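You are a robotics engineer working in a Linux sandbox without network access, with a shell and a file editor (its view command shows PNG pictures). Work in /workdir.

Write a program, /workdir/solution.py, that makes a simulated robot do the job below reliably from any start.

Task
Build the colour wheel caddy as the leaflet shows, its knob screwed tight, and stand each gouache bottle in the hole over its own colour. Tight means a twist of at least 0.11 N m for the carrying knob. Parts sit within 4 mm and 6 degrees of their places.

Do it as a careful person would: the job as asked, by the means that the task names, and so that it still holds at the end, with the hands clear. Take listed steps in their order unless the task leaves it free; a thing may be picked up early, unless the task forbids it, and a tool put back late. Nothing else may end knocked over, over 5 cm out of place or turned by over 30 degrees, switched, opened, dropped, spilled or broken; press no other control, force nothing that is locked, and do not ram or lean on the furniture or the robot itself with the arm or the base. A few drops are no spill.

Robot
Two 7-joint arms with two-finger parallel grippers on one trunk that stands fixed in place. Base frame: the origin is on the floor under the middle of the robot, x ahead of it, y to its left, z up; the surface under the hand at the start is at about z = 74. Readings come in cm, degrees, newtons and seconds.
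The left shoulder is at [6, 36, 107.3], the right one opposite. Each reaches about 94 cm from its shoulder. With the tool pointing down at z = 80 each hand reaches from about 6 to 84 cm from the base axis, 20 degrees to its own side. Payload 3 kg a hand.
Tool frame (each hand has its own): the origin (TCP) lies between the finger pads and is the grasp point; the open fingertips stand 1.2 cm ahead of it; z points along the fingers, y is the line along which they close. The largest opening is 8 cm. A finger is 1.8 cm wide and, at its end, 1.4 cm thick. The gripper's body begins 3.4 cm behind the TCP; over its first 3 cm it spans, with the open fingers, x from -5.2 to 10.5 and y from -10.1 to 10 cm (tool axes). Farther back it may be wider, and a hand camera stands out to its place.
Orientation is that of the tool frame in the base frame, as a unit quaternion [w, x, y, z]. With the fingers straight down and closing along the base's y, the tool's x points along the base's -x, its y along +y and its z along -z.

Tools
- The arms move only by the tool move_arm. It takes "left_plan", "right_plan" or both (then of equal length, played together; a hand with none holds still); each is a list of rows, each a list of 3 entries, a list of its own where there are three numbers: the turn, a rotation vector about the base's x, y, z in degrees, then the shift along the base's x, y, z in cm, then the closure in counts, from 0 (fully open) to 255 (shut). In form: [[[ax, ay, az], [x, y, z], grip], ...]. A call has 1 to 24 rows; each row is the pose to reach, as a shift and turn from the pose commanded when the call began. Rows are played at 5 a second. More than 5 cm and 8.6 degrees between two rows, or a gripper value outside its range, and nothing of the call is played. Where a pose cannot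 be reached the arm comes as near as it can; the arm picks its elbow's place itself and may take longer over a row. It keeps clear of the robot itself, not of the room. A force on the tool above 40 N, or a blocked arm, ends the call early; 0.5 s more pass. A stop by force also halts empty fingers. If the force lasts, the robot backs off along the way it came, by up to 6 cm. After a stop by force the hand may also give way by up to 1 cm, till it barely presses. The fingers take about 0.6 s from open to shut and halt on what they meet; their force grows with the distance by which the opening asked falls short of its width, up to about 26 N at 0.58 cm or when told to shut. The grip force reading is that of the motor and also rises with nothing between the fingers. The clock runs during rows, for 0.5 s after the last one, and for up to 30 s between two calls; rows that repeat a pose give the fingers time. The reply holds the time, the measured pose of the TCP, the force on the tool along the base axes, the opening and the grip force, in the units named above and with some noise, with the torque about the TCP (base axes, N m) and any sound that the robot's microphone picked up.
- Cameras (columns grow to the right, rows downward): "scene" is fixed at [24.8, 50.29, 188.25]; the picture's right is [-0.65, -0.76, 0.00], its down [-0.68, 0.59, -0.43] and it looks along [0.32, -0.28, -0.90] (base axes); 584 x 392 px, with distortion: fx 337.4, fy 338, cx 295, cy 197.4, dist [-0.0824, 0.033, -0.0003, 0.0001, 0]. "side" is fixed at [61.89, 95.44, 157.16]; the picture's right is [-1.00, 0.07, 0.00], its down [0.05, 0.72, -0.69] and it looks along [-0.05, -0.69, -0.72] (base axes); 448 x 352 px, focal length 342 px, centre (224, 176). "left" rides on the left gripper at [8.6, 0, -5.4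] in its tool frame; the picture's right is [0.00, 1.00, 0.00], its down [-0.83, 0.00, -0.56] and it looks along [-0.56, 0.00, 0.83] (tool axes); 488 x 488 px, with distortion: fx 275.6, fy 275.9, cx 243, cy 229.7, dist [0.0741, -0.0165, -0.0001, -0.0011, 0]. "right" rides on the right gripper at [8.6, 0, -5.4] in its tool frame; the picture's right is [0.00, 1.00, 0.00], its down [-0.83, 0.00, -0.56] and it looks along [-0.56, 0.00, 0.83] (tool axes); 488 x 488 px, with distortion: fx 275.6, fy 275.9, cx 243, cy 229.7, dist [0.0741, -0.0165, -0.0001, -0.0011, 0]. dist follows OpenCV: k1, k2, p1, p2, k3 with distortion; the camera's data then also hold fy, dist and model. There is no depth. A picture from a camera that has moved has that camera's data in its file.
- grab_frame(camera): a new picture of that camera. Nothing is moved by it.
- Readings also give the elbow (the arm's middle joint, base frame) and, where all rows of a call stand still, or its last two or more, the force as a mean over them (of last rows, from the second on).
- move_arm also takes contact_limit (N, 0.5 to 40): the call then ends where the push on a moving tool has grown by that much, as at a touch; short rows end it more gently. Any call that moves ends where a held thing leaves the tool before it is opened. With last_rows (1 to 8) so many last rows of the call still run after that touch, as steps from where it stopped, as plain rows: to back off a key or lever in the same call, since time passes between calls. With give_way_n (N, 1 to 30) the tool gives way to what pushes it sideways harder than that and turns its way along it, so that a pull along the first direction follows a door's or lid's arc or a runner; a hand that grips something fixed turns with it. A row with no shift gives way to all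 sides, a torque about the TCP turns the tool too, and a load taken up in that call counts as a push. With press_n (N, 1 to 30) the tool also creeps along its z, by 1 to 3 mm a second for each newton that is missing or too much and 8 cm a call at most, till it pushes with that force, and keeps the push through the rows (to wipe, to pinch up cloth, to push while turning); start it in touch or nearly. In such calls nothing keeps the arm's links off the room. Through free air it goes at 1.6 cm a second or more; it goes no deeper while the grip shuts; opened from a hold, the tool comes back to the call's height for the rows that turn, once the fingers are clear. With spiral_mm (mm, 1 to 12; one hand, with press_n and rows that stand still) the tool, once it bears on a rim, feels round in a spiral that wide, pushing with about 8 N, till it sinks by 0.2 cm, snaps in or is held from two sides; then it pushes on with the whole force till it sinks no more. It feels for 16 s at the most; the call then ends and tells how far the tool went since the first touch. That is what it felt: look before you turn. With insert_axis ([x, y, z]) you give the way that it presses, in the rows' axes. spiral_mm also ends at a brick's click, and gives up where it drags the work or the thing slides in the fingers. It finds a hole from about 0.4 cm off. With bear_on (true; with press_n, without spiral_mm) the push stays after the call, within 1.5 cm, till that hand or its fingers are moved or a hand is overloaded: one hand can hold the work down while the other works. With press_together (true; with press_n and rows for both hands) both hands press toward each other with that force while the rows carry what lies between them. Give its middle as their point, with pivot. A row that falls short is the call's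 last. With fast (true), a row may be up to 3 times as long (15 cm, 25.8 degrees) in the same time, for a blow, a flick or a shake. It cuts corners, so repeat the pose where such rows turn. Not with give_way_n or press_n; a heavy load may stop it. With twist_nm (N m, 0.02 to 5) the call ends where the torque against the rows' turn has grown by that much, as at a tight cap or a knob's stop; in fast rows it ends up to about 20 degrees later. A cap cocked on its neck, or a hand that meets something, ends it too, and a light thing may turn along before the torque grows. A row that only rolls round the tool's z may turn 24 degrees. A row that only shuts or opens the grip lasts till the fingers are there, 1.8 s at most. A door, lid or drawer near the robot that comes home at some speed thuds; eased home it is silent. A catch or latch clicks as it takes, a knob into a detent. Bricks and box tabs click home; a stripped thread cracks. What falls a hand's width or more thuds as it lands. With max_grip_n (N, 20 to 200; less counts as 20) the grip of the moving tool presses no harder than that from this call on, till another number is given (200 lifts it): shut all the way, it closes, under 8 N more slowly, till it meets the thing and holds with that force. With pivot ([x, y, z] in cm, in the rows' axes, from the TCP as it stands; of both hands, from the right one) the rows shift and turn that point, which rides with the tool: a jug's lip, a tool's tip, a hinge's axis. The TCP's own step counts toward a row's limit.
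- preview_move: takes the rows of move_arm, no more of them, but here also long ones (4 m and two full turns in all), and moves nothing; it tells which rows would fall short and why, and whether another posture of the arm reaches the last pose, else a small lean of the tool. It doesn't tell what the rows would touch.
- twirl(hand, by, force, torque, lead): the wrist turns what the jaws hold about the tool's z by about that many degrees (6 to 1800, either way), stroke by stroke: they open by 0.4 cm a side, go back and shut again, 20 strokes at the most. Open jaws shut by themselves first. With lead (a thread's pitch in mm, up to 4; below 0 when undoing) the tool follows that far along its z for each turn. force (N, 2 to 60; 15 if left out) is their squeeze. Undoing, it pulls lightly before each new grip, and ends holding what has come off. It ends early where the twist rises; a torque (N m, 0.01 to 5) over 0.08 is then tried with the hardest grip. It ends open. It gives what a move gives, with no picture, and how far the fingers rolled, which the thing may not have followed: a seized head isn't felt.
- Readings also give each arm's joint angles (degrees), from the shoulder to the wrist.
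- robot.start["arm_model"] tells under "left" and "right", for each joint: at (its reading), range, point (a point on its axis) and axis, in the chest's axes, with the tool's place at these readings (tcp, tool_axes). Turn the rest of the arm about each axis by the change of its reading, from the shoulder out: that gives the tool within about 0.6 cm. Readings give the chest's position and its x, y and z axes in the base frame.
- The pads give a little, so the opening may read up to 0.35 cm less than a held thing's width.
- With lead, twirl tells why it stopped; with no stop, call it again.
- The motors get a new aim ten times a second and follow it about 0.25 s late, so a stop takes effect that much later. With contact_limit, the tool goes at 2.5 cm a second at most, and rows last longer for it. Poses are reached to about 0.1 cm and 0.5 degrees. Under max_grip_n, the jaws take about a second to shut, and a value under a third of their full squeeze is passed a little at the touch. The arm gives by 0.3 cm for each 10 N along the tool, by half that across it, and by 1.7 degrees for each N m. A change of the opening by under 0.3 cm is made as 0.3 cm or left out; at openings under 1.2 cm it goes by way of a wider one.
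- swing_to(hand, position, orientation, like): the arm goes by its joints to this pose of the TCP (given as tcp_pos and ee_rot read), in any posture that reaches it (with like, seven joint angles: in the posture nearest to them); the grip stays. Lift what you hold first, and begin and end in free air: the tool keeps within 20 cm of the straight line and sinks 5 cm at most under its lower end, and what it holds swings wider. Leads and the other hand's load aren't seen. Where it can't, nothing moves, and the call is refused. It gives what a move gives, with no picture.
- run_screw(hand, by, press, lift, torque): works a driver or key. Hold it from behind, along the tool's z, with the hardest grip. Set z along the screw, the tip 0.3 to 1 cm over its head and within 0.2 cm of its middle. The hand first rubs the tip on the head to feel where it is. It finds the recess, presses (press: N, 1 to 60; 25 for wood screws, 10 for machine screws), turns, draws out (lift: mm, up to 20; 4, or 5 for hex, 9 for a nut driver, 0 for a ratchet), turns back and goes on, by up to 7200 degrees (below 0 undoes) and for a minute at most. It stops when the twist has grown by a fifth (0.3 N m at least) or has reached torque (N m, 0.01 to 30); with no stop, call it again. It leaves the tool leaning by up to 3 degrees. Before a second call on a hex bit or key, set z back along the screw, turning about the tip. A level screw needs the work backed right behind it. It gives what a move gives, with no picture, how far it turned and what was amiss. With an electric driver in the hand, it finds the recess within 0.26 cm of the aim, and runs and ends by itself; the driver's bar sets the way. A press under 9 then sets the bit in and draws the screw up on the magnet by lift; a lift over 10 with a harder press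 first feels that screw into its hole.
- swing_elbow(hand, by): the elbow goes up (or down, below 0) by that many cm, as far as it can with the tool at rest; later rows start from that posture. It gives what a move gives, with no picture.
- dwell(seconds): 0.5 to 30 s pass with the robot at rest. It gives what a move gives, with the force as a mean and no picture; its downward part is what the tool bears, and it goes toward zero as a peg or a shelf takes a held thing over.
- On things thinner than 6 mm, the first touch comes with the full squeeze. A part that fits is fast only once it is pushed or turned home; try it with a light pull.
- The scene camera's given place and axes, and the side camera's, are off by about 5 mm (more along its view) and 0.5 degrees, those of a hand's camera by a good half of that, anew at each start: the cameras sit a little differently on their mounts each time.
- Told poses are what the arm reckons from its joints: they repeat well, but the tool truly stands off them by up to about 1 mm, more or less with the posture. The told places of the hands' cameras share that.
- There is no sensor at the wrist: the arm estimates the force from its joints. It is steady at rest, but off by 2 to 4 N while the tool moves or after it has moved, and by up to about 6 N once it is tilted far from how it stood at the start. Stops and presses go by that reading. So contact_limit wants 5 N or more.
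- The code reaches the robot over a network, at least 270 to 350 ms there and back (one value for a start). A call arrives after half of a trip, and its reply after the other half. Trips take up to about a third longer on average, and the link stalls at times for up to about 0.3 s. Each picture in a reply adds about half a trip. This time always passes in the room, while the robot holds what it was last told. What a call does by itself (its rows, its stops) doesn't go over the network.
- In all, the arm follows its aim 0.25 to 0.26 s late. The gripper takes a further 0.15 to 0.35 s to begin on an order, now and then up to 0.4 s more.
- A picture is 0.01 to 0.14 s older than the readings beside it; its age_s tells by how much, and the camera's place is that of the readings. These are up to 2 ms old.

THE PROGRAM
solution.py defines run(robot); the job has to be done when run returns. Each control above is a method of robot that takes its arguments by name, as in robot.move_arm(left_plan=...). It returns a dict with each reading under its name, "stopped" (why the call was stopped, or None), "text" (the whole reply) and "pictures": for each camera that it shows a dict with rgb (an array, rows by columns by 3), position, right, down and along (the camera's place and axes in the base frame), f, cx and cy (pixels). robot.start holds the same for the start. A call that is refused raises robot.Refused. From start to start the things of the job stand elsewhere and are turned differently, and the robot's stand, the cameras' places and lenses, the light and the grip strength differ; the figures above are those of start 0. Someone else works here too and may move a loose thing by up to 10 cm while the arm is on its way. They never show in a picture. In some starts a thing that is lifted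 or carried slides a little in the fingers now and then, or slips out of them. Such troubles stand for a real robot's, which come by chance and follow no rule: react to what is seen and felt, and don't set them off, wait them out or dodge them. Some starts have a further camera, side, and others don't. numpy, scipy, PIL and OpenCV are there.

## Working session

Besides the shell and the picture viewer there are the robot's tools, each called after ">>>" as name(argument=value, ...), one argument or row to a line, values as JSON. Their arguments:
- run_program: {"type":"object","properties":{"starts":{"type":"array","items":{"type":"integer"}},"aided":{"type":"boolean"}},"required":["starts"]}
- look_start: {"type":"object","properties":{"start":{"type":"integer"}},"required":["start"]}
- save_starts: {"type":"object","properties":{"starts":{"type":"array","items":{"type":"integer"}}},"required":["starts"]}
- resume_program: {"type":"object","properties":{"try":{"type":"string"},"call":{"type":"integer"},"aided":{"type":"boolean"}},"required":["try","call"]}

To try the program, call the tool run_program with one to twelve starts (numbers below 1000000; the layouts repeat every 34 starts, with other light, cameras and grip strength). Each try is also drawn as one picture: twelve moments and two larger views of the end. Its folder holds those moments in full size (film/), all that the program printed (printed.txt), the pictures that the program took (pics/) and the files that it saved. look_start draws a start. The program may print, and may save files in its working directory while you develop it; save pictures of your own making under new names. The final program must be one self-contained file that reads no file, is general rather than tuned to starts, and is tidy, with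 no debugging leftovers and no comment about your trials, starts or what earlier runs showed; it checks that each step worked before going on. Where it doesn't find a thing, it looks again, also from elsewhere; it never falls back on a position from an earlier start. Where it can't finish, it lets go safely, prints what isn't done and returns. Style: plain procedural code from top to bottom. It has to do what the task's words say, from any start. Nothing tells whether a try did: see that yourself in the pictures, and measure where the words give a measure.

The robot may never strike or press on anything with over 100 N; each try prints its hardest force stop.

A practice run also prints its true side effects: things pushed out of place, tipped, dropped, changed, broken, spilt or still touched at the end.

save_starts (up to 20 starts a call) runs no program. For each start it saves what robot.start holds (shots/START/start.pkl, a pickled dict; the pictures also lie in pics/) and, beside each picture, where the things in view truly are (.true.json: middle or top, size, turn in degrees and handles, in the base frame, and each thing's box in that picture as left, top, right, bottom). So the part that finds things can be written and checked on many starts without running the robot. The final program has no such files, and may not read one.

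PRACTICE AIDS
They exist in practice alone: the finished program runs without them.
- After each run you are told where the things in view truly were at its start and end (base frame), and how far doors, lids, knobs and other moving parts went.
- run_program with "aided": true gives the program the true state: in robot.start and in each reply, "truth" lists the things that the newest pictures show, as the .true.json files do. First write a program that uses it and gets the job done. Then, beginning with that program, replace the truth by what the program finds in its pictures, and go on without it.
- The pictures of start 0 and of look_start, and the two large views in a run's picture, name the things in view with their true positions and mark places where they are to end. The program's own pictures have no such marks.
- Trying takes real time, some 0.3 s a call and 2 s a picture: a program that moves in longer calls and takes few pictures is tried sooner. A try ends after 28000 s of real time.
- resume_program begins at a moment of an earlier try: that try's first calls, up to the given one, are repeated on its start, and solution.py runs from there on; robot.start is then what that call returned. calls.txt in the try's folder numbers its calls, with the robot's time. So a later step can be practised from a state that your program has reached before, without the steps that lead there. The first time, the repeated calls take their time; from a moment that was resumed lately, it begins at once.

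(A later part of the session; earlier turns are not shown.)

```bash
cd /workdir && sed -n 1,330p src/f_handle.py
```

```text
# ---------------------------------------------------------------- choosing a grip

def is_upright(thing):
    return tilt(thing) < 8


def grip_width(kind, height):
    radius = [r for a, b, r in STACK[kind] if a <= height][-1]
    return 2 * radius * state["scale"]


def grips(thing):
    """Ways to hold a thing, as (height on its axis, lean of the tool, how far the TCP stays back, slack)."""
    kind = thing["kind"]
    if kind == "plate":
        return [(1.25 + abs(lean) / 70, lean, 0, 1.6) for lean in (0, 8, -8, 15, -15)]
    if kind == "knob" and is_upright(thing):
        return [(KNOB_GRIP, 0, 0, slack) for slack in (1.8, 0.9)]
    if is_upright(thing):
        heights = {"pillar": (4.2, 4.5), "bottle": (9.0, 9.55)}[kind]
        leans = (0, 10, -10, 20, -20, 30, -30, 42, -42) + (52, -52, 62, -62) * (kind == "bottle")
        return [(h, lean, 0, slack) for h in heights for lean in leans for slack in (1.8, 0.9)]
    if kind == "pillar":
        return [(h, side * lean, polar(1, lean) @ [0.9, 1.08, 0] + 0.22 - 0.75 * state["scale"], slack)
                for h in (2.8, 4.1, 4.6) for side in (1, -1) for slack in (2.0, 0.9) for lean in (44, 48, 55, 65, 69, 75, 90)]
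    heights = (2.4, 5.1) if kind == "knob" else (1.3, 2.6) if thing.get("covered") else (1.3, 2.6, 5.9, 8.8)
    return [(h, side * lean, back, slack) for h in heights for side in (1, -1) for lean in (40, 52, 68, 75, 90, 105, 120, 132, 160)
            for back, slack in ((0.1, 2.0), (0.1, 0.9), (0.48, 2.0), (0.48, 0.9), (0.48, SNUG), (0.66, SNUG))]


def holds_on(thing):
    """Pairs of a grip and a spin about the thing's axis."""
    spins = np.arange(0, 360, 15) if abs(tilt(thing) - 90) > 20 else np.add.outer([0, 180], [0, 7, -7, 13, -13, 20, -20, 30, -30]).ravel()
    return [(grip, spin) for grip in grips(thing) for spin in spins]


def tool_poses(thing, holds):
    height, lean, back, _ = np.array([grip for grip, _ in holds], float).T
    spin, none = np.array([spin for _, spin in holds], float), np.zeros(len(holds))
    R = turn(np.c_[none, none, spin]) @ turn(np.c_[none, lean, none]) @ TOOL_DOWN
    P = state["scale"] * height[:, None] * UP - back[:, None] * unit(flat(R[:, :, 2]))
    return thing["c"] + P @ thing["R"].T, thing["R"] @ R


def hold_costs(hand, thing, holds, things, rise=0):
    P, R = tool_poses(thing, holds)
    widths = np.array([grip_width(thing["kind"], grip[0]) + grip[3] for grip, _ in holds])
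    cost = np.full(len(holds), np.inf)
    sensible = (R[:, 2, 2] < -0.2) & (np.abs(R[:, 2, 1]) < 0.55)
    for width in np.unique(widths[sensible]):
        k = sensible & (widths == width)
        cost[k] = pose_costs(hand, P[k], R[k], width, things, rise)
    for place, axes in thing.get("tried", ()):
        cost += 4 * np.exp(-(norm(P - middle(thing) - place) / 2) ** 2 - ((R - axes) ** 2).sum((1, 2)) / 0.2)
    blind = on_grid(state["cloth"], placed(P, R, np.outer([0.5, 0.8, 1.1], CAMERA_AT))).max(1) > state["desk"] + 1.5
    return cost + 6 * np.abs(R[:, 2, 1]) + (2 if is_upright(thing) else 6) * blind


def levelled(thing):
    """The same lying thing with its own y level."""
    axis = thing["R"][:, 2]
    if thing["kind"] == "plate" or abs(axis[2]) > 0.99:
        return thing
    return dict(thing, R=turn([0, 0, heading(axis)]) @ turn([0, tilt(thing), 0]))


def end_for_end(thing):
    return dict(thing, c=point_on(thing, [0, 0, length(thing["kind"])]), R=thing["R"] @ turn([0, 180, 0]))


def grip_cost(kind, grip, upright):
    height, lean, back, slack = grip
    off_middle = abs(height - 0.55 * length(kind)) * abs(np.sin(np.radians(lean)))
    slant = 0.02 * abs(lean) if upright else 0.01 * abs(abs(lean) - 90)
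    shallow = 0.5 * back + 3 * (back > 0.6 and kind != "pillar") + 0.5 * (height > length(kind) - 0.5)
    return 0.25 * off_middle + slant + shallow + 0.8 * (slack < 1) + 0.8 * (slack == SNUG)


def choose_grip(thing, goals, ignored, limit):
    """The best hand and hold that can both take a thing and bring it to one of the goals, or None."""
    rest = others(thing, *ignored)
    strays = solids_of([t for t in rest if "slot" not in t and t["kind"] != "base"])
    goals = [goal for goal in goals if solid_distance(rim_points(goal), strays).min() > 0]
    period = 90 if thing["kind"] == "plate" else 15
    holds, best = holds_on(thing), None
    senses = [thing, end_for_end(thing)] if thing["kind"] == "pillar" and not is_upright(thing) else [thing]
    for hand, sense in [(h, levelled(s)) for h in HANDS for s in senses]:
        if norm(flat(thing["c"] - shoulder(hand))) > 100:
            continue
        taking = hold_costs(hand, sense, holds, rest, 8) + [grip_cost(thing["kind"], grip, is_upright(thing)) for grip, _ in holds]
        options = {}
        for k in np.argsort(taking)[:np.isfinite(taking).sum()]:
            options.setdefault((holds[k][0][:3], holds[k][1] % period if period == 90 else 0), k)
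        for goal in goals if options else []:
            leaving = [((*grip, RELEASE_SLACK), spin + more) for grip, spin in options for more in range(0, 360, period)]
            placing = hold_costs(hand, goal, leaving, rest, 14 if "slot" in goal else 8).reshape(len(options), -1).min(1)
            total = taking[list(options.values())] + placing + 0.4 * (norm(pose(hand)[0] - park_place(hand)) < 2)
            if total.min() < (best["cost"] if best else limit):
                best = dict(cost=total.min(), hand=hand, hold=holds[list(options.values())[total.argmin()]], sense=sense, goal=goal)
    return best


def free_spots(thing):
    """Level places in front of the board where either hand can set a thing down and take it again."""
    points = np.array([[x, y, 0.0] for x in range(38, 57, 2) for y in range(-30, 31, 2)])
    floor = ground(points[:, None] + np.r_[polar(6, np.arange(12) * 30.0), [[0, 0, 0]]])
    points[:, 2] = floor[:, 0]
    room = np.min([cylinder_distance(points + UP, *solid[:4]) for solid in solids_of(others(thing))], axis=0)
    merit = np.where(np.ptp(floor, axis=1) == 0, np.minimum(room, 12.5) - 0.08 * norm(points[:, :2] - [46, 0]), -9)
    merit[norm(flat(points - middle(thing))) < 3] -= 3
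    spots = []
    for k in np.argsort(-merit):
        if len(spots) < 3 and room[k] > 5.5 and merit[k] > 0 and all(norm(points[k] - s) > 9 for s in spots):
            spots.append(points[k])
    return spots


def laid_at(kind, spot, yaw, dip=0):
    """A thing that lies at a spot or, with its top end dipped, is about to."""
    thing = lying(kind, spot, yaw, 9 * (kind == "knob") - dip)
    return dict(thing, c=thing["c"] + (spot[2] - rim_points(thing)[:, 2].min()) * UP)


def plan_for(thing, ignored=(), slots=(), limit=np.inf):
    """The next move for a thing: into one of the slots if it can go there, else to stand or lie in the open."""
    kind, moves, upright = thing["kind"], thing.get("moves", 0), is_upright(thing)
    plans = [choose_grip(thing, [seat(slot) for slot in slots], ignored, limit)] if slots and (upright or kind in ("plate", "pillar")) else []

    def cheapest():
        return min((p for p in plans if p), key=lambda p: p["cost"], default=None)

    def consider(goals, detour):
        if not cheapest() or cheapest()["cost"] > detour + 1.5:
            plan = choose_grip(thing, goals, ignored, limit)
            plans.append(plan and dict(plan, cost=plan["cost"] + detour))

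    spots = free_spots(thing) if moves < 6 else []
    if kind != "plate":
        consider([make(kind, spot) for spot in spots], 4 + 4 * moves * upright)
    if kind != "plate" and not upright:
        consider([laid_at(kind, spot, yaw, 25 * (tilt(thing) > 135)) for spot in spots[:1] for yaw in (0, 180)], 8 + 4 * moves)
    return cheapest()


# ---------------------------------------------------------------- taking and carrying

def check_surroundings(thing, views):
    """Follow the loose things next to one that is about to be taken."""
    for other in list(state["loose"]):
        old = middle(other)
        if other is not thing and not other.get("faint") and norm(old - middle(thing)) < 20 and in_sight(other, views):
            if not follow(other, views) or norm(middle(other) - old) > 1:
                other["faint"], state["doubt"] = True, old
                raise RuntimeError(f"a {other['kind']} nearby may have moved")


def take(thing, plan):
    hand, hold = plan["hand"], plan["hold"]
    thing.update(c=plan["sense"]["c"], R=plan["sense"]["R"])
    width = grip_width(thing["kind"], hold[0][0])
    by_cloth = on_grid(state["cloth"], point_on(thing, hold[0][0] * UP) + polar(4.5, np.arange(12) * 30.0)).max() > state["desk"] + 0.1
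    wide = width + (SNUG if by_cloth and not is_upright(thing) else hold[0][3])
    points, room = hand_points(wide)

    def aim(above=0.0):
        P, R = (a[0] for a in tool_poses(thing, [hold]))
        tips, way = P + points[room < 0.2] @ R.T, UP - R[2, 1] * R[:, 1]
        return P + (above + max((support(tips) + 0.2 - tips[:, 2]).max(), 0)) * way / way[2], R

    def sight(slack):
        views.append(look(hand))
        gone = refine(thing, views[-1:], others(thing), slack)["score"] < 0.4 * thing["score"] * (len(views) > 1)
        there = not gone and follow(thing, views, slack) or len(views) > 1 and thing.get("covered")
        if not there or norm(aim()[0] - planned) > 1.2:
            raise RuntimeError(f"the {thing['kind']} is not where it was")

    (planned, R), views = aim(), []
    thing["tried"] = [*thing.get("tried", ()), (planned - middle(thing), R)]
    over = max(rim_points(thing)[:, 2].max() + 2.2 - planned[2], 2.5)
    make_way_for(hand)
    widen(hand)
    travel(hand, aim(over)[0] + 6 * UP, R)
    sight(0.8)
    check_surroundings(thing, views)
    state["grip"][hand] = int(255 * (1 - wide / 8))
    free_move(hand, *aim(over), 1.6)
    sight(0.4)
    stopped = move(hand, *aim(), step=0.6, ease=2, contact_limit=9)
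    if pose(hand)[0][2] - aim()[0][2] > 0.45:
        move(hand, *aim(over))
        raise RuntimeError(f"the fingers met something by the {thing['kind']} ({stopped})")
    views.append(look(hand))
    again = refine(thing, views, others(thing), 0.25)
    note("at grip", middle(again) - middle(thing), "%.2f" % again["score"], truth_error(again), "tcp err", pose(hand)[0] - aim()[0])  #D
    thing.update(laid_flat(again if again["score"] > 0.35 else thing))
    shut(hand)
    if not -0.45 < opening(hand) - width < 0.35:
        set_opening(hand, max(wide, opening(hand) + RELEASE_SLACK))
        move(hand, *aim(over))
        raise RuntimeError(f"the grip on the {thing['kind']} missed")
    held = in_tool(thing, views[-1]["P"], views[-1]["R"])
    square = turn_onto(held["R"][:, 2], held["R"][:, 2] * [1, 0, 1])
    gripped = point_on(held, hold[0][0] * UP)
    state["held"] = dict(held, c=gripped * [1, 0, 1] + square @ (held["c"] - gripped), R=square @ held["R"], width=opening(hand),
                         hand=hand, tried=[], asides=0, home=make(thing["kind"], thing["c"], thing["R"]))
    forget(thing)
    view = look(hand)
    state["as seen"] = fit_in_hand(fit_in_hand(state["held"], view), view), view


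def lift(hand):
    """Raise what was taken; a lying bottle is first drawn out from under the cloth."""
    P, R = pose(hand)
    thing = in_room(state["held"], P, R)
    under = on_grid(state["cloth"], point_on(thing, np.arange(3, 11)[:, None] * UP)).max() > state["desk"] + 1.5
    if thing["kind"] == "bottle" and not is_upright(thing) and under:
        points = np.r_[hand_points(opening(hand))[0], rim_points(state["held"])]
        ways = [P + 1.2 * UP + np.linspace(0, 1, 9)[:, None] * (rise * UP - far * unit(flat(thing["R"][:, 2])))
                for far, rise in ((8, 1), (8, 4), (6, 1), (6, 4), (4, 1), (4, 4), (2, 3))]
        for way in ways:
            if solid_distance(placed(way, np.tile(R, (9, 1, 1)), points), solids_of([t for t in all_things() if tilt(t) < 60])).min() > 0.6:
                free_move(hand, way[0], R, 0.6)
                free_move(hand, way[-1], R, 1)
                break
    free_move(hand, pose(hand)[0] + 2 * UP, R, 1)
    free_move(hand, pose(hand)[0] + 4 * UP, R, 2)


def fit_in_hand(seed, view, slack=1.0, reaches=(8, 5, 3, 2, 2)):
    return fit(seed, [dict(view, P=np.zeros(3), R=np.eye(3))], slack * np.array([0.25, 0.15, 0.25]), slack * np.array([1, 3, 1]), reaches)


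def sameness(thing, view, old_view):
    """How alike two pictures are within the outline of a thing in the hand, up to 1."""
    mask = np.zeros(view["image"].shape[:2], np.uint8)
    for a, b, r in STACK[thing["kind"]][thing["kind"] == "plate":]:
        rims = point_on(thing, np.concatenate([circle([0, 0, z], r, 16)[0] for z in (a, b)]))
        cv2.fillConvexPoly(mask, cv2.convexHull(project(view, view["P"] + rims @ view["R"].T).astype(np.int32)), 1)
    mask = cv2.erode(mask * (open_part(view) > 0), np.ones((9, 9))) > 0
    shades = [np.log(10 + v["image"]) for v in (view, old_view)]
    new, old = ((cv2.GaussianBlur(s, (0, 0), 1.2) - cv2.GaussianBlur(s, (0, 0), 2.4))[mask].ravel() for s in shades)
    return new @ old / (norm(new) * norm(old) + 1e-9)


def skin(thing, view):
    """The colours of points all over a thing in the hand, and which of them show."""
    stack, thing = STACK[thing["kind"]][thing["kind"] == "plate":], in_room(thing, view["P"], view["R"])
    rings = [(z, r) for a, b, r in stack for z in np.arange(a + 0.1, b, 0.2)]
    rings += [(z, share * r) for a, b, r in stack for z in (a, b) for share in (0.3, 0.5, 0.7, 0.85)]
    local = np.concatenate([circle([0, 0, z], r, 24)[0] for z, r in rings])
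    points, eye = point_on(thing, local), (camera(view)[0] - thing["c"]) @ thing["R"] / state["scale"]
    return np.log(10 + sample(view["image"], project(view, points))), faces(thing["kind"], local, eye) & sees(view, points)


def skin_match(old, new):
    """At about how many points two skins show the same colour."""
    change = (new[0] - old[0])[new[1] & old[1]]
    return np.exp(-4 * norm(change - np.median(change, axis=0)) ** 2).sum() if len(change) else 0.0


def check_hold(hand):
    """Take a picture, and follow the held thing if it has slid in the fingers since the last one."""
    held, (before, old_view), view = state["held"], state["as seen"], look(hand)

    def change(found):
        return norm(rim_points(found) - rim_points(before)).max()

    def gain(found):
        return fit_in_hand(found, view, 0.01, [2])["score"] - fit_in_hand(found, old_view, 0.01, [2])["score"]

    def match(found):
        return skin_match(skin(before, old_view), skin(found, view))

    def better(found, slides, sides, swings):
        axis = before["R"][:, 2]
        fits = [fit_in_hand(dict(before, c=R @ (before["c"] + slide * axis + side * np.cross(axis, [0, 1, 0])), R=R @ before["R"]), view)
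                for slide in slides for side in sides for R in turn(np.outer(swings, [0, 1, 0]))]
        fits = [fit_in_hand(t, view) for t in fits if t["score"] > 0.9 * found["score"] and gain(t) > enough]
        fits = [t for t in fits if t["score"] > max(1.12 * found["score"], 0.5) and match(t) > 0.8 * match(found)]
        return max(fits, key=lambda t: t["score"] * match(t), default=found)

    note("hold", held["kind"], "same %.2f" % sameness(before, view, old_view), truth_error(in_room(held, view["P"], view["R"])))  #D
    if sameness(before, view, old_view) > 0.65:
        state["as seen"] = before, view
        return view
    enough = max(0.6 + 2 * gain(before), 0.1)
    found = better(fit_in_hand(fit_in_hand(before, view), view), np.arange(-2.4, 2.5, 0.4), [0], [0])
    if change(found) > 0.35 or found["score"] < 0.8 * before["score"]:
        found = better(found, np.arange(-2.1, 2.2, 0.7), [0, -0.5, 0.5], [0, -8, 8, -18, 18, -30, 30, -44, 44, -58, 58])
    note("hold", held["kind"], "SLID" * int(gain(found) > enough), "%.2f" % change(found), middle(found) - middle(before), "turn", turn_vector(found["R"] @ before["R"].T), "score %.2f/%.2f gain %.2f/%.2f" % (found["score"], before["score"], gain(found), gain(before)), truth_error(in_room(held, view["P"], view["R"])))  #D
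    if gain(found) > enough:
        dump("hold", (view, held, before, found, old_view))  #D
        spin = found["R"] @ before["R"].T
        state["held"], state["as seen"] = dict(held, c=found["c"] + spin @ (held["c"] - before["c"]), R=spin @ held["R"]), (found, view)
    return view


def tool_for(hand, goal, R):
    """The tool pose nearest to the axes R that brings the held thing to a goal."""
    held = state["held"]
    R = turn_onto(R @ held["R"][:, 2], goal["R"][:, 2]) @ R
    if held["kind"] == "plate":
        R = turn([0, 0, wrap(heading(goal["R"][:, 0]) - heading(R @ held["R"][:, 0]), 90)]) @ R
    P = goal["c"] - R @ held["c"]
    if not np.isfinite(pose_costs(hand, P[None] + 0.3 * UP, R[None], opening(hand), all_things(), leeway=0.3)[0]):
        raise RuntimeError(f"the {goal['kind']} has shifted too far in the fingers")
    return P, R


def release_costs(hand, goal):
    """The costs, places and axes of the tool poses that bring the held thing to a goal."""
    held = state["held"]
    R = np.array([goal["R"] @ turn([0, 0, spin]) @ held["R"].T for spin in range(0, 360, 90 if held["kind"] == "plate" else 5)])
    P = goal["c"] - R @ held["c"]
    cost = pose_costs(hand, P + 0.1 * UP, R, held["width"] + RELEASE_SLACK - 0.1, all_things(), 14 if "slot" in goal else 8)
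    return cost + 6 * np.abs(R[:, 2, 1]), P, R


def choose_release(hand, goal):
    cost, P, R = release_costs(hand, goal)
    if not np.isfinite(cost.min()):
        raise RuntimeError(f"no way to set the {goal['kind']} down as it is held")
    note("release cost %.2f" % cost.min())  #D
    return P[cost.argmin()], R[cost.argmin()]


def let_go(hand, rise):
    state["held"] = None
    set_opening(hand, opening(hand) + 0.1 + RELEASE_SLACK)
```

```bash
cd /workdir && sed -n 330,620p src/f_handle.py
```

```text
    set_opening(hand, opening(hand) + 0.1 + RELEASE_SLACK)
    free_move(hand, pose(hand)[0] + 2.5 * UP, None, 0.9)
    free_move(hand, pose(hand)[0] + (rise - 2.5) * UP)


def press_down(hand, P, R):
    """Lower the tool toward a pose and a little past it, until what it holds bears on something."""
    for _ in range(5):
        before = pose(hand)[0][2]
        target = flat(P) + max(P[2] - 0.7, before - 2.6) * UP
        move(hand, target, R, 0.11, contact_limit=6)
        if before - pose(hand)[0][2] < 0.08:
            break
    return pose(hand)[0][2] - P[2]


def set_down(hand, goal):
    """Stand or lay the held thing on the desk."""
    P, R = choose_release(hand, goal)
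    travel(hand, P + 5 * UP, R)
    for height in (3, 0.7):
        check_hold(hand)
        P, R = tool_for(hand, goal, R)
        move(hand, P + height * UP, R, 0.4, contact_limit=7)
    press_down(hand, P, R)
    note("touch down", pose(hand)[0] - P)  #D
    held = state["held"]
    thing = dict(held, c=goal["c"], R=goal["R"], moves=held.get("moves", 0) + 1, covered=False, faint=False, inspected=False)
    state["loose"].append(thing)
    let_go(hand, 7)
    follow(thing, [look(hand)], 0.8)


def rolling_poses(thing, way):
    """Tool poses that set the fingers' sides behind a lying thing, and how far under its top they reach."""
    centre = point_on(thing, {"pillar": 2.8, "bottle": 3.4, "knob": 3.6}[thing["kind"]] * UP)
    behind, pitch, spin = (a.ravel() for a in np.meshgrid(np.arange(0, 3.3, 0.4), np.arange(-50, 51, 10), [0, 180]))
    R = np.array([tool_axes(heading(way) + s, p) for p, s in zip(pitch, spin)])
    P = centre - behind[:, None] * way + 6 * UP
    points, room = hand_points(ROLLING_WIDTH)
    for _ in range(70):
        tips = placed(P - 0.1 * UP, R, points[room < 0.2])
        P[:, 2] -= 0.1 * (np.minimum(solid_distance(tips, solids_of([thing])), tips[..., 2] - support(tips) - 0.3).min(1) > 0.1)
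    return P, R, rim_points(thing)[:, 2].max() - tips[..., 2].min(1)


def rolling_plan(thing, ignored=()):
    """A way to roll a lying thing toward free room or toward the robot, or None."""
    if not 60 < tilt(thing) < 120 or thing.get("rolls", 0) > 7:
        return None
    thing.update(levelled(thing))
    rest, best = others(thing, *ignored), dict(cost=np.inf)
    axis = point_on(thing, np.linspace(0, length(thing["kind"]), 5)[:, None] * UP)
    for way in (thing["R"][:, 1], -thing["R"][:, 1]):
        path = axis + np.arange(9)[:, None, None] * way
        gaps = np.minimum(solid_distance(path, solids_of(rest)), leaflet_distance(path)).min(1)
        steps = ground(path[:, :, None] + np.outer([-3.4, 3.4], way)).max((1, 2)) > ground(path).max(1)
        reach = np.min([norm(flat(path[:, 2] - shoulder(h))) for h in HANDS], axis=0)
        cloth = np.maximum(on_grid(state["cloth"], path[:, :, None] + np.outer([-4.2, 4.2], way)) - state["desk"], 0).max(2).min(1)
        merit = 2 * np.minimum(gaps, 4.5) - np.maximum(reach - 80, 0) - 3 * steps - 0.5 * cloth ** 2 - 0.1 * np.arange(9)
        merit[np.minimum.accumulate(gaps) < min(gaps[0], 2) - 0.1] = -np.inf
        far = merit.argmax()
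        P, R, bite = rolling_poses(thing, way)
        shifts = np.where(bite > 0.8, far + 0.3, min(2 * far, 4))[:, None] * way
        for hand in HANDS * bool(far):
            cost = sum(pose_costs(hand, P + k * shifts, R, ROLLING_WIDTH, rest, 5) for k in (0, 0.5, 1)) / 3 - 4 * np.minimum(bite, 1.6) - merit[far]
            if cost.min() < best["cost"]:
                best = dict(cost=cost.min(), hand=hand, P=P[cost.argmin()], R=R[cost.argmin()], shift=shifts[cost.argmin()], bite=bite[cost.argmin()])
    return best if np.isfinite(best["cost"]) else None


def roll_aside(thing, plan):
    note("PLAN roll aside", thing["kind"], thing.get("paint"), middle(thing), {k: v for k, v in plan.items() if k != "R"}, plan["R"][:, 2])  #D
    hand, P, R, on_top = plan["hand"], plan["P"], plan["R"], plan["bite"] < 0.8
    make_way_for(hand)
    travel(hand, P + 4 * UP, R)
    set_opening(hand, ROLLING_WIDTH)
    move(hand, P + UP, R, 0.5, contact_limit=6)
    move(hand, P - 0.6 * on_top * UP, R, 0.1, contact_limit=6)
    if on_top:
        move(hand, pose(hand)[0] - 0.3 * UP, R, 0.1)
    move(hand, pose(hand)[0] + plan["shift"], R, 0.15, contact_limit=18)
    free_move(hand, pose(hand)[0] + 5 * UP, R, 1)
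    thing.update(c=thing["c"] + flat(pose(hand)[0] - P) / (1 + on_top), inspected=False, rolls=thing.get("rolls", 0) + 1)
    return True


def put_aside(hand):
    """Get the held thing safely onto the desk, in a plainer way each time that fails."""
    held = state["held"]
    held["asides"] += 1
    spots = free_spots(in_room(held, *pose(hand)))
    on_desk = abs(held["home"]["c"][2] - state["desk"]) < 1.5
    goals = [held["home"]] * bool(is_upright(held["home"]) and on_desk)
    if held["kind"] == "plate":
        goals += [make("plate", spot + PLATE_THICK * UP) for spot in spots]
    else:
        goals += [make(held["kind"], spot) for spot in spots] + [laid_at(held["kind"], spot, yaw) for spot in spots for yaw in (0, 180)]
    for goal in goals[held["asides"] - 1:] * (held["asides"] < 3):
        if np.isfinite(release_costs(hand, goal)[0].min()):
            return set_down(hand, goal)
    P, R = pose(hand)
    for spot in spots[:held["asides"] < 4]:
        thing = in_room(held, P, R)
        travel(hand, P + spot - flat(middle(thing)) + (9 - rim_points(thing)[:, 2].min()) * UP, R)
    lower_and_let_go(hand)


def lower_and_let_go(hand):
    move(hand, flat(pose(hand)[0]) + state["desk"] * UP, step=0.4, contact_limit=6)
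    let_go(hand, 7)


# ---------------------------------------------------------------- fitting the parts

def aim_for(hand, slot, R):
    """The tool pose that seats the held part, measured anew in one picture."""
    view = check_hold(hand)
    if not measure_caddy([view], [in_room(state["held"], view["P"], view["R"])]):
        raise RuntimeError("the caddy is not where it was")
    goal = seat(slot)
    if slot in HUE:
        hole = point_on(state["plate"], polar(BOTTLE_RING, 45 * list(HUE).index(slot)))
        goal["c"] = goal["c"] + 0.5 * flat(hole - goal["c"])
    return tool_for(hand, goal, R)


def feel_in(hand, P, R, depth, doubt):
    """Lower the held part to a tool pose; where it meets a rim, try the likeliest place that is still untried."""
    places = 0.1 * patch(-3, 3.1, -3, 3.1)
    odds = 1 / (1 + (norm(places) / doubt) ** 2) ** 2
    target = P
    for _ in range(9):
        short = press_down(hand, target, R)
        note("feel", target - P, "at", pose(hand)[0] - P, "tool", flat(pose(hand)[0] - P) @ unit(np.c_[np.cross(R[:, 1], UP), R[:, 1]].T).T, state["reading"][hand + "_wrist_force"])  #D
        if short < depth:
            return True
        odds *= ramp(norm(places - flat(pose(hand)[0] - P)), 0.2 * doubt, 0.9 * doubt) + 0.05
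        odds *= 0.4 + 0.6 * ramp(norm(places - flat(target - P)), 0, 0.08)
        target = P + places[odds.argmax()]
        for height in (0.6, 0.3):
            move(hand, target + (short + height) * UP, R, 0.3)
    return False


def roll(hand, angle, step, **options):
    """Turn the tool clockwise on the spot; tells how far it went."""
    count, before = int(np.ceil(abs(angle) / step)), heading(pose(hand)[1][:, 0])
    rows = [[[0, 0, -angle * k / count], [0, 0, 0], state["grip"][hand]] for k in range(1, count + 1)]
    stopped = rows and command("move_arm", **{hand + "_plan": rows}, **options)["stopped"]
    return (before - heading(pose(hand)[1][:, 0]) + 20) % 360 - 20 if stopped else angle


def wrist_room(hand, way):
    """How far the wrist can still turn clockwise (1) or back (-1), in whole facets of the knob."""
    model = state["arms"][hand]
    way *= np.sign(np.dot(model["axis"][6], model["tool_axes"][2]))
    room = way * (model["range"][6][int(way > 0)] - state["reading"][hand + "_joint angles"][6])
    return np.clip(45 * ((room - 10) // 45), 0, 270)


def screw_stroke(hand):
    """Turn the gripped knob on, pressing so that the base cannot turn along; true once it is tight."""
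    stroke = wrist_room(hand, 1)
    turned = roll(hand, stroke, 11.25, press_n=10, twist_nm=KNOB_TWIST)
    tight = bool(turned < stroke - 18 and roll(hand, 20, 2, press_n=14, twist_nm=KNOB_TWIST) < 16)
    note("stroke", stroke, turned, tight, brief("knob", "base"))  #D
    state["screwing"] = hand, heading(pose(hand)[1][:, 1]) - heading(state["base"]["R"][:, 1])
    return tight


def grip_knob(wind_back):
    """Take the knob on the caddy by the same facets as before; tells with which hand."""
    hand, width = state["screwing"][0], grip_width("knob", KNOB_GRIP)

    def grip_pose():
        yaw = heading(state["base"]["R"][:, 0]) + state["screwing"][1]
        now = heading(pose(hand)[1][:, 1]) - 90
        return point_on(seat("knob"), (KNOB_GRIP + 0.2) * UP), tool_axes(now + wrap(yaw - now, 45))

    make_way_for(hand)
    if norm(flat(pose(hand)[0] - grip_pose()[0])) > 1:
        travel(hand, grip_pose()[0] + 6 * UP, tool_axes(heading(state["base"]["c"] - shoulder(hand))))
    set_opening(hand, width + 1.3)
    roll(hand, -wrist_room(hand, -1) * wind_back, 22.5)
    if not measure_caddy([look(hand)]):
        raise RuntimeError("the caddy is not where it was")
    P, R = grip_pose()
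    for rise in (0.3, 0):
        free_move(hand, P + rise * UP, R, 1)
    shut(hand)
    if opening(hand) < width - 0.8:
        state["built"].remove("knob")
        let_go(hand, 6)
        raise RuntimeError("the knob is not on the caddy")
    return hand


def tighten():
    """Screw the knob down stroke by stroke."""
    for _ in range(12):
        hand = grip_knob(True)
        state["tight"] = screw_stroke(hand)
        if state["tight"]:
            break
    let_go(hand, 6)
    if not state["tight"]:
        raise RuntimeError("the knob is not tight yet")


def grip_rod(shift):
    """Take the base by the top of its rod, in a way that also serves after a shift; tells with which hand."""
    R = np.array([tool_axes(yaw, pitch) for yaw in range(0, 360, 15) for pitch in (0, 15, -15)])
    P = np.tile(point_on(state["base"], ROD_GRIP * UP), (len(R), 1))
    costs = {h: pose_costs(h, P, R, 2.4, all_things(), 7) + pose_costs(h, P + shift, R, 2.4, state["loose"], 7) for h in HANDS}
    hand = min(HANDS, key=lambda h: costs[h].min())
    if not np.isfinite(costs[hand].min()):
        raise RuntimeError("there is no way to take the base")
    R = R[costs[hand].argmin()]
    make_way_for(hand)
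    travel(hand, P[0] + 6 * UP, R)
    set_opening(hand, 2.4)
    if not measure_caddy([look(hand)]):
        raise RuntimeError("the caddy is not where it was")
    for rise in (1.5, 0):
        move(hand, point_on(state["base"], (ROD_GRIP + rise) * UP), R, 0.6, contact_limit=9)
    shut(hand)
    if opening(hand) < 0.25:
        let_go(hand, 6)
        raise RuntimeError("the grip on the base's rod missed")
    return hand


def easier_place():
    """The nearest free place on the board where a hand gets at all of the caddy's holes."""
    here = state["base"]["c"]
    places = here + 5 * patch(-2, 2.1, -2, 2.1)
    ways = here + np.linspace(0.2, 1, 5)[:, None, None] * (places - here) - UP
    room = solid_distance(ways[:, :, None] + polar(11.4 * state["scale"], np.arange(36) * 10.0), solids_of(state["loose"])).min((0, 2))
    level = np.ptp(ground(places[:, None] + polar(11.4 * state["scale"], np.arange(8) * 45.0)), axis=1) == 0
    too_far = np.min([norm(flat(places - shoulder(h))) for h in HANDS], axis=0) - EASY_REACH
    cost = norm(places - here) + 3 * np.maximum(np.maximum(too_far + 1, 16 - leaflet_distance(places)), 0)
    return places[np.where(level & (room > 1.2) | (norm(places - here) < 0.1), cost, np.inf).argmin()]


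def carry_caddy(place):
    """Raise the caddy just off the board by its knob or rod, and set it down at a place nearby."""
    state["carries"] += 1
    hand = grip_knob(False) if state["tight"] else grip_rod(flat(place - state["base"]["c"]))
    state.setdefault("caddy home", state["base"]["c"])
    (P, R), shift = pose(hand), flat(place - state["base"]["c"])
    for target, step in ((P + 0.7 * UP, 0.25), (P + shift + 0.7 * UP, 0.6)):
        if move(hand, target, R, step):
            break
    move(hand, flat(pose(hand)[0]) + P[2] * UP, R, 0.15, contact_limit=20)
    state["base"] = dict(state["base"], c=state["base"]["c"] + flat(pose(hand)[0] - P))
    note("carried", shift, pose(hand)[0] - P)  #D
    let_go(hand, 6)
    check_caddy()


def put_in(hand, slot):
    """Bring the held part over its place in the caddy, lower it home and let go while it bears there."""
    rim, depth = {"pillar": (PEG, 0.3), "plate": (length("base") - PILLAR_BODY, 0.3), "knob": (1.2, 0.85),
                  "bottle": (POCKET_DEPTH + PILLAR_BODY + PLATE_THICK, 0.3)}[kind_of(slot)]
    rim *= state["scale"]
    P, R = choose_release(hand, seat(slot))
    travel(hand, P + (rim + 4) * UP, R)
    for doubt in (0.1, 0.15):
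        P, R = aim_for(hand, slot, R)
        for height in (2.2, 1.2):
            move(hand, P + (rim + height) * UP, R, 0.3 * height, contact_limit=8)
        P, R = aim_for(hand, slot, R)
        for height in (0.75, 0.4):
            move(hand, P + (rim + height) * UP, R, 0.25, contact_limit=8)
        if feel_in(hand, P, R, depth, doubt):
            break
        move(hand, flat(pose(hand)[0]) + (P[2] + rim + 3) * UP, R, 0.5)
    else:
        raise RuntimeError(f"the {kind_of(slot)} does not go in")
    if slot == "knob":
        screw_stroke(hand)
    state["built"].append(slot)
    let_go(hand, 6)
    views = [look(hand)]
    free_move(hand, pose(hand)[0] + 6 * UP)
    views.append(look(hand))
    measure_caddy(views)
    if not check_seat(slot, views):
        raise RuntimeError(f"the {kind_of(slot)} does not sit in its place")
```

```bash
cd /workdir && sed -n 1,462p src/c_find.py | sed -n 150,462p
```

```text
    z = state["desk"] + BOARD_THICK + BASE_THICK
    field, ring = fuse(views, z, wheel_phase), patch(-10, 10, -10, 10)
    ring = ring[(norm(ring) > 4.5) & (norm(ring) < 10)]
    phase = np.exp(1j * np.radians(heading(ring))) / len(ring)
    _, place, yaw = peaks(lambda R: respond(field, ring @ R.T, phase), np.arange(0, 360, 9), 1, 1)[0]
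    views = nearest_views(views, place + z * UP, 6)
    if not views:
        return None
    seeds = [make("base", place + z * UP, turn([0, 0, yaw + more])) for more in (-12, 0, 12)]
    base = best_fit(seeds, views, 2, [0, 0, 10], (14, 10, 6, 4, 3))
    spots = [seen_colours(views, point_on(base, polar(9.4, 45 * k + np.array([-10.0, 0, 10])))) for k in range(8)]
    match = [np.mean([mean_likeness(spots[(k + n) % 8], paint) for k, paint in enumerate(HUE)]) for n in range(8)]
    return dict(base, R=turn([0, 0, 45 * np.argmax(match)]) @ base["R"]) if max(match) > 0.5 else None


def calibrate(hand, views, base, first):
    """Find the mount of a hand's camera, its colour cast and, the first time, the common scale from pictures of the base."""
    sights = [(view, fit(base, [view], 2, 5, (10, 6, 4, 3, 2, 1.5, 1.5))) for view in views]
    sights = [(view, in_tool(t, camera(view)[0], view["R"])) for view, t in sights if t["seen"] > 200 and t["score"] > 0.65]
    spread = np.r_[np.full(6, 0.4), 0.1, np.full(3, 3.0), 0.2, 0.2, 9]

    def misses(x):
        """x holds the mount's shift and turn, the scale's growth, and the base's shift and turn."""
        mount, growth, axes = turn(x[3:6]), 1 + first * x[6], turn(x[10:]) @ base["R"]
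        places = [v["P"] + v["R"] @ (CAMERA_AT + x[:3] + growth * mount @ t["c"]) - base["c"] - x[7:10] for v, t in sights]
        turns = [turn_vector(v["R"] @ mount @ t["R"] @ axes.T) for v, t in sights]
        return np.r_[np.ravel(places) / 0.04, np.ravel(turns) / 0.1, x / spread]

    best = least_squares(misses, np.zeros(13))
    if len(sights) < 4 or np.abs(best.fun).max() > 10:
        raise RuntimeError("the base could not be measured")
    state["eye"][hand], state["calibrated"][hand] = best.x[:6], True
    state["scale"] *= 1 + first * best.x[6]
    base = dict(base, c=base["c"] + best.x[7:10], R=turn(best.x[12] * UP) @ base["R"])
    note("calibrated", hand, base["c"], "score %.2f" % np.abs(best.fun).max(), len(sights), state["eye"][hand], state["scale"], truth_error(base))  #D
    disc = seen_colours(views, point_on(base, polar(2, np.arange(16) * 22.5)))
    state["white"][hand] = np.percentile(np.concatenate([rgb for _, rgb in disc]), 65, axis=0)
    return base


def find_board(views, field):
    """The board shows by four edges that end at its corners, and by the row of holders on it."""
    points, tangents = outline("board", 100 * UP)
    beyond, along = np.r_[points - 8 * tangents, points + 8 * tangents], np.r_[tangents, tangents]
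    outside, scale = (np.abs(beyond[:, :2]) > np.add(BOARD_HALF, 1)).any(1), state["scale"]
    holders = HOLDERS_AT + patch(-HOLDERS_HALF[0], HOLDERS_HALF[0], -HOLDERS_HALF[1], HOLDERS_HALF[1])

    def response(R):
        return (edge_response(field, scale * points @ R.T, tangents @ R.T)
                - 0.6 * edge_response(field, scale * beyond[outside] @ R.T, along[outside] @ R.T)
                + 0.6 * respond(np.abs(field), scale * holders @ R.T, 1 / len(holders)))

    floor = np.where(norm(flat(GRID - state["base"]["c"])) < 30, state["desk"] + BOARD_THICK, np.inf)
    _, place, yaw = peaks(response, np.arange(-16, 16.1, 0.8), 1, 1, floor)[0]
    return fit(make("board", place, turn([0, 0, yaw])), views, [1, 1, 0], [0, 0, 1], (6, 4, 3))


def find_furniture(views):
    """The board, the leaflet behind it, and the ends of the desk as seen from the board."""
    field = fuse(views, state["desk"] + BOARD_THICK / 2, edges)
    wide = blur(field, 0.3)
    board = state["board"] = find_board(views, wide)
    R, behind = board["R"], (GRID - board["c"]) @ board["R"][:, 0] > state["scale"] * BOARD_HALF[0] + 0.8
    foot, ends = line([0, -LEAFLET_HALF, 0], [0, LEAFLET_HALF, 0], 100), patch(-0.2, 0.3, -27, 27)
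    ends, face = ends[np.abs(ends[:, 1]) > LEAFLET_HALF + 0.5], patch(0, 6, -LEAFLET_HALF, LEAFLET_HALF)
    response = (edge_response(wide, foot[0] @ R.T, foot[1] @ R.T) - 0.5 * respond(np.abs(wide), ends @ R.T, 1 / len(ends))
                + respond(np.abs(wide), face @ R.T, 1 / len(face)) - respond(np.abs(wide), -face @ R.T, 0.3 / len(face)))
    _, place, _ = peaks(lambda R: response, [0], 1, 1, np.where(behind, state["desk"], np.inf))[0]
    leaflet = make("leaflet", place, R @ turn([0, LEAFLET_LEAN, 0]))
    state["leaflet"] = fit(leaflet, views, [1, 2, 0], [0, 3, 1], (12, 8, 4, 2))
    across = np.float32((-field * np.exp(-2j * np.radians(heading(R[:, 0])))).real)
    offsets, ends = np.arange(BOARD_HALF[1] + 8, 75, 0.25), []
    for side in (-1, 1):
        lines = board["c"] + np.arange(-35, 15)[:, None, None] * R[:, 0] + side * offsets[:, None] * R[:, 1]
        strength = np.percentile(on_grid(cv2.dilate(across, np.ones((3, 3))), lines), 45, axis=0)
        ends.append(side * offsets[np.argmax(np.r_[strength[:-1], 1] > 0.4)])
    state["desk ends"] = ends


def on_grid(field, points):
    return sample(field, (points[..., :2] - GRID[0, 0, :2])[..., ::-1] / CELL)


def ground(points):
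    """The height of the desk or the board under some points."""
    local = np.abs((points - state["board"]["c"]) @ state["board"]["R"])
    return state["desk"] + BOARD_THICK * (local[..., :2] < state["scale"] * np.array(BOARD_HALF)).all(-1)


def leaflet_distance(points):
    leaflet = state["leaflet"]
    half = np.array([10, LEAFLET_HALF, LEAFLET_TALL / 2 + 3])
    return box_distance(points, leaflet["c"] + leaflet["R"] @ [10, 0, LEAFLET_TALL / 2 - 3], leaflet["R"], half)


def desk_floor():
    """The height of the desk or the board in each cell; a floor is infinite where nothing can lie."""
    across = (GRID - state["board"]["c"]) @ state["board"]["R"][:, 1]
    inside = (across > state["desk ends"][0] + 1) & (across < state["desk ends"][1] - 1)
    return np.where(inside & (leaflet_distance(GRID + (state["desk"] + 1) * UP) > 0.6), ground(GRID), np.inf)


def free_floor(floor, things, gap):
    """What the known things leave free of a floor."""
    points, free = GRID[::2, ::2], np.ones(GRID[::2, ::2].shape[:2], np.uint8)
    for foot, axis, height, radius, _ in solids_of(things):
        level = (foot + axis * height / 2)[2]
        if level > floor.min():
            free &= cylinder_distance(points + level * UP, foot, axis, height, radius) > gap
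    return np.where(cv2.resize(free, GRID.shape[1::-1], interpolation=cv2.INTER_NEAREST), floor, np.inf)


def find_cloth(views, things):
    """A rough height map of the crumpled grey shirt with its green print."""
    def crumpled(image, view):
        e, grey = edges(image), ramp(hue_of(image, view["hand"])[1], 0.24, 0.14)
        return np.float32((blur(np.abs(e), 1) - np.abs(blur(e, 1))) * np.maximum(grey, likeness(image, view["hand"], "green")))

    field = blur(fuse(views, state["desk"] + 2.5, crumpled), 0.4) * np.isfinite(free_floor(desk_floor(), things, 0.3))
    disc = cv2.getStructuringElement(cv2.MORPH_ELLIPSE, (13, 13))
    mask = cv2.morphologyEx(np.uint8(field > max(0.42 * blur(field, 3).max(), 0.04)), cv2.MORPH_OPEN, disc)
    count, labels, stats, _ = cv2.connectedComponentsWithStats(mask)
    heap = np.zeros_like(mask)
    if count > 1 and stats[1:, cv2.CC_STAT_AREA].max() * CELL ** 2 > 40:
        cells = np.argwhere(labels == 1 + stats[1:, cv2.CC_STAT_AREA].argmax())[:, ::-1]
        cv2.fillConvexPoly(heap, cv2.convexHull(np.int32(cells)), 1)
    state["cloth"] = np.float32(state["desk"] + np.minimum(1.2 * CELL * cv2.distanceTransform(heap, cv2.DIST_L2, 5), 10))


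# ---------------------------------------------------------------- finding the loose things

def refine(seed, views, things, slack=0.6):
    """Fit a loose thing from a seed; one that stands upright keeps standing."""
    views = nearest_views(views, middle(seed), 6)
    if not views:
        return dict(seed, score=0.0, seen=0)
    twist = 8 if abs(seed["R"][2, 2]) < 0.999 else [1, 1, 5] if seed["kind"] == "plate" else 0
    reach = slack * views[0]["f"][0] / norm(camera(views[0])[0] - middle(seed))
    reaches = [r for r in (reach, 0.7 * reach, 0.45 * reach, 0.25 * reach) if r > 2.5] + [2.5, 2, 2]
    return fit(seed, views, slack, twist, reaches, solids_of(things))


def polish(thing, views, things):
    """Refit a thing from seeds around it for as long as that betters the fit."""
    while thing["score"] < 0.68:
        along, centre = thing["R"][:, 2], middle(thing)
        if 30 < tilt(thing) < 150:
            nudges = [(0.9 * unit(flat(along)), 0), (0.5 * unit(np.cross(UP, along)), 0), (0, 13)]
        else:
            nudges = [(0.4 * thing["R"][:, 0], 0), (0.4 * thing["R"][:, 1], 0), (0.6 * along, 0)]
        seeds = [dict(thing, c=centre + k * shift + turn(k * yaw * UP) @ (thing["c"] - centre), R=turn(k * yaw * UP) @ thing["R"])
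                 for shift, yaw in nudges for k in (-1, 1)]
        best = max((refine(seed, views, things, 0.45) for seed in seeds), key=lambda t: t["score"])
        if best["score"] < thing["score"] + 0.04:
            break
        thing = best
    return thing


def side_colours(thing, views, things, lo, hi):
    """The colours on the near side of a round thing between two heights along its axis."""
    found = []
    for view in nearest_views(views, middle(thing), 6):
        eye = (camera(view)[0] - thing["c"]) @ thing["R"]
        radius = max(r for a, b, r in STACK[thing["kind"]] if a <= lo < b)
        local = (polar(radius, heading(eye) + np.array([-40.0, -20, 20, 40])) + np.linspace(lo, hi, 4)[:, None, None] * UP).reshape(-1, 3)
        found += seen_colours([view], point_on(thing, local[faces(thing["kind"], local, eye)]), solids_of(things))
    return found


def plate_match(C, R, views):
    """How well the outline of the plate's top lies on edges, for a batch of poses."""
    (points, tangents), total = outline("plate", 100 * UP), 0
    for view in views:
        field = blur(edges(view["image"]), 2 * CELL) * open_part(view)
        uv, ahead = (project(view, placed(C, R, state["scale"] * p)) for p in (points, points + 0.01 * tangents))
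        phase = (unit(ahead - uv) @ [1j, 1]) ** 2
        total -= (sample(field.real, uv) * phase.real + sample(field.imag, uv) * phase.imag).mean(1)
    return total


def leaning_plates(views, floor):
    """Likely poses of a plate that has fallen onto something, found from the top of its boss."""
    levels, responses = floor.min() + np.arange(2.8, 14, 0.6), []
    for z in levels:
        field = blur(fuse(views, z, edges), 0.1)
        rings = [edge_response(field, *circle([0, 0, 0], radius * state["scale"], 32)) for radius in (1.59, 0.433)]
        responses.append(np.sqrt(np.prod(np.maximum(rings, 0), axis=0)) * blur(paint_field(views, z, "wood"), 1) ** 2)
    tops = peaks(lambda R: np.max(responses, axis=0), [0], 10, 1.5, np.where(np.isfinite(floor), levels[np.argmax(responses, axis=0)], np.inf))
    leans = 25 * patch(-2.4, 2.5, -2.4, 2.5)
    R = np.concatenate([turn(leans[norm(leans) < 61]) @ turn([0, 0, yaw]) for yaw in range(0, 45, 5)])
    for _, top, _ in tops:
        C = top - BOSS * state["scale"] * R[:, :, 2]
        best = np.argmax(plate_match(C, R, nearest_views(views, top, 4)))
        yield make("plate", C[best], R[best])


def level_plates(views, floor):
    field = fuse(views, floor.min() + BOARD_THICK + PLATE_THICK, edges)
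    points, tangents = outline("plate", 100 * UP)
    spots = peaks(lambda R: edge_response(field, state["scale"] * points @ R.T, tangents @ R.T), np.arange(0, 90, 3), 3, 5, floor)
    return [make("plate", place + PLATE_THICK * UP, turn([0, 0, yaw])) for _, place, yaw in spots]


def find_plate(views, things):
    for seeds in (level_plates(views, free_floor(desk_floor(), things, 5)), leaning_plates(views, desk_floor())):
        plates = [refine(dict(seed, R=seed["R"] @ turn([0, 0, more])), views, things) for seed in seeds for more in (0, 45)]
        note("plates", [(p["c"].round(1), round(tilt(p)), round(p["score"], 2), p["seen"]) for p in plates])  #D
        plates = sorted((plate for plate in plates if plate["score"] > 0.55 and plate["seen"] > 200), key=lambda t: -t["score"])
        if plates:
            break
    return plates[:1]


def find_standing_bottles(views, things, floor):
    response, found = ring_response(views, floor, length("bottle"), (1.27, 0.89)), []
    for value, place, _ in peaks(lambda R: response, [0], 14, 2.5, free_floor(floor, things, 1)):
        bottle = refine(make("bottle", place), views, things + found, 0.4)
        cap = mean_likeness(side_colours(bottle, views, things + found, 8.3, 9.5), "white")
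        if value > 0.25 and bottle["score"] > 0.5 and cap > 0.5 and abs(bottle["c"][2] - place[2]) < 0.9:
            found.append(bottle)
    return found


def find_lying_bottle(views, things, floor, paint):
    field, scale = paint_field(views, floor.min() + 2.6, paint), state["scale"]
    zones = [(patch(-4.9, -3.9, -1.2, 1.3), 1), (patch(-0.6, 2.2, -1.2, 1.3), 0.7), (patch(-3.5, -1.2, -1, 1.1), -0.7),
             (patch(-6.6, -5.8, -1.2, 1.3), -0.5), (patch(-5, 2, 2.2, 2.8), -0.4), (patch(-5, 2, -2.7, -2.1), -0.4)]
    points = scale * np.concatenate([p for p, _ in zones])
    weights = np.concatenate([np.full(len(p), w / len(p)) for p, w in zones])
    best = dict(merit=0)
    for value, place, yaw in peaks(lambda R: respond(field, points @ R.T, weights), np.arange(0, 360, 12), 4, 3, free_floor(floor, things, 0.5)):
        if value < 0.25:
            break
        seeds = [lying("bottle", place + (1.58 * scale + 5 * np.sin(np.radians(rise))) * UP, yaw + more, rise)
                 for more, rise in ((0, 0), (-15, 5), (15, 5), (0, 14))]
        for bottle in (refine(seed, views, things, 0.9) for seed in seeds):
            foot = mean_likeness(side_colours(bottle, views, things, 0.3, 0.9), paint)
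            label = mean_likeness(side_colours(bottle, views, things, 1.4, 3.6), "white")
            body = mean_likeness(side_colours(bottle, views, things, 4.6, 6.8), paint)
            merit = bottle["score"] * foot * min(label / 0.6, 1) * (1 + body)
            if merit > best["merit"]:
                best = dict(bottle, merit=merit)
    return [polish(best, views, things)] if best["merit"] > 0.25 else []


def find_knob(views, things, floor):
    scale, seeds, free = state["scale"], [], free_floor(floor, things, 0.5)
    for height in (2.2, 5.5):
        blurred = blur(paint_field(views, floor.min() + height, "navy"), 1.2)
        for value, foot, _ in peaks(lambda R: blurred, [0], 2, 5, free):
            if value > 0.25 and height < 3:
                seeds += [lying("knob", foot + 1.5 * scale * UP - polar(0.9, yaw), yaw, 10) for yaw in np.arange(0, 360, 30.0)]
            elif value > 0.25:
                seeds += [make("knob", foot), make("knob", foot + length("knob") * scale * UP, turn([180, 0, 0]))]
    best = dict(merit=0)
    for knob in (refine(seed, views, things, 0.9) for seed in seeds):
        merit = knob["score"] * mean_likeness(side_colours(knob, views, things, 0.4, 2) + side_colours(knob, views, things, 4.3, 5.8), "navy")
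        if merit > best["merit"]:
            best = dict(knob, merit=merit)
    return [best] if best["merit"] > 0.3 else []


def find_pillars(views, things, floor):
    """Whatever looks like a pillar, standing or lying, the likeliest first."""
    scale, level, free = state["scale"], floor.min(), free_floor(floor, things, 0.7)
    sides, trust = np.zeros((2,) + GRID.shape[:2], np.float32), np.full(GRID.shape[:2], 0.1)
    for view in views:
        cells = view_window(view)
        points = GRID[cells] + (level + 3) * UP
        across = np.cross(UP, unit(flat(points - camera(view)[0])))
        slices = [plan_view(view, level + z, cells) for z in (1.9, 2.7, 3.5, 4.3)]
        weight = np.min([w for _, w in slices], axis=0)
        strength = np.zeros(GRID.shape[:2], np.float32)
        strength[cells] = (np.mean([edges(image) for image, _ in slices], axis=0) * np.exp(-2j * np.radians(heading(across)))).real
        for k, side in enumerate((-1, 1)):
            sides[k][cells] += weight * on_grid(strength, points + side * 0.75 * scale * across)
        trust[cells] += weight
    wood = [blur(paint_field(views, level + z, "wood"), 0.4) for z in (4.9, 1.2)]
    cues = [sides.mean(0) / trust, ring_response(views, floor, 4.8, [0.75]), ring_response(views, floor, 5.6, [0.33])]
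    standing = np.cbrt(np.prod(np.maximum(cues, 0), axis=0)) * wood[0]
    seeds = [make("pillar", place) for _, place, _ in peaks(lambda R: standing, [0], 18, 0.8, free)]
    board = state["board"]
    holders = box_distance((GRID + board["c"][2] * UP - board["c"]) @ board["R"], scale * HOLDERS_AT, np.eye(3), scale * HOLDERS_HALF)
    bare = np.where(holders > 0, free_floor(floor, things, 0.3), np.inf)
    field = sum(fuse(views, z + 0.75 * scale, edges) * (bare == z) for z in np.unique(floor[np.isfinite(floor)]))
    flanks = [line([-1.9, y, 0], [1.9, y, 0], 16) for y in (-0.78, 0.78)]
    beyond, onward = (np.concatenate(p) for p in zip(*(line([3.6 * k, y, 0], [5.6 * k, y, 0], 8) for k in (-1, 1) for y in (-0.7, 0.7))))

    def lies(R):
        both = np.minimum(*(edge_response(field, scale * points @ R.T, tangents @ R.T) for points, tangents in flanks))
        return (both - np.maximum(edge_response(field, beyond @ R.T, onward @ R.T), 0)) * wood[1]

    spots = peaks(lies, np.arange(0, 180, 10), 14, 0.9, np.where(holders > 0.3, free, np.inf))
    seeds += [lying("pillar", place + 0.75 * scale * UP, yaw) for _, place, yaw in spots]
    fits, found = sorted((refine(seed, views, things, 0.4) for seed in seeds), key=lambda t: -t["score"]), []
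    for pillar in sorted((polish(t, views, things) if t["score"] > 0.2 else t for t in fits), key=lambda t: -t["score"]):
        if pillar["seen"] > 60 and all(norm(middle(pillar) - middle(other)) > 2.5 for other in found):
            found.append(pillar)
    return found


def bottle_hue(bottle, views, things):
    """The hue of a bottle's paint, from its painted bands and, where it stands, the dot on its cap."""
    colours = side_colours(bottle, views, things, 0.3, 0.9) + side_colours(bottle, views, things, 4.6, 6.8)
    if tilt(bottle) < 30:
        colours += seen_colours(nearest_views(views, middle(bottle), 6), point_on(bottle, circle([0, 0, 10], 0.4, 12)[0]), solids_of(things))
    hue, saturation, _ = np.concatenate([hue_of(rgb, hand) for hand, rgb in colours if len(rgb)] + [np.zeros((3, 1))], axis=1)
    weight = ramp(saturation, 0.35, 0.55) + 1e-6
    centre = max(np.arange(0, 360, 4), key=lambda h: weight[np.abs(wrap(hue - h)) < 12].sum())
    off = wrap(hue - centre)
    return centre + np.average(off, weights=weight * (np.abs(off) < 16) + 1e-9)
```

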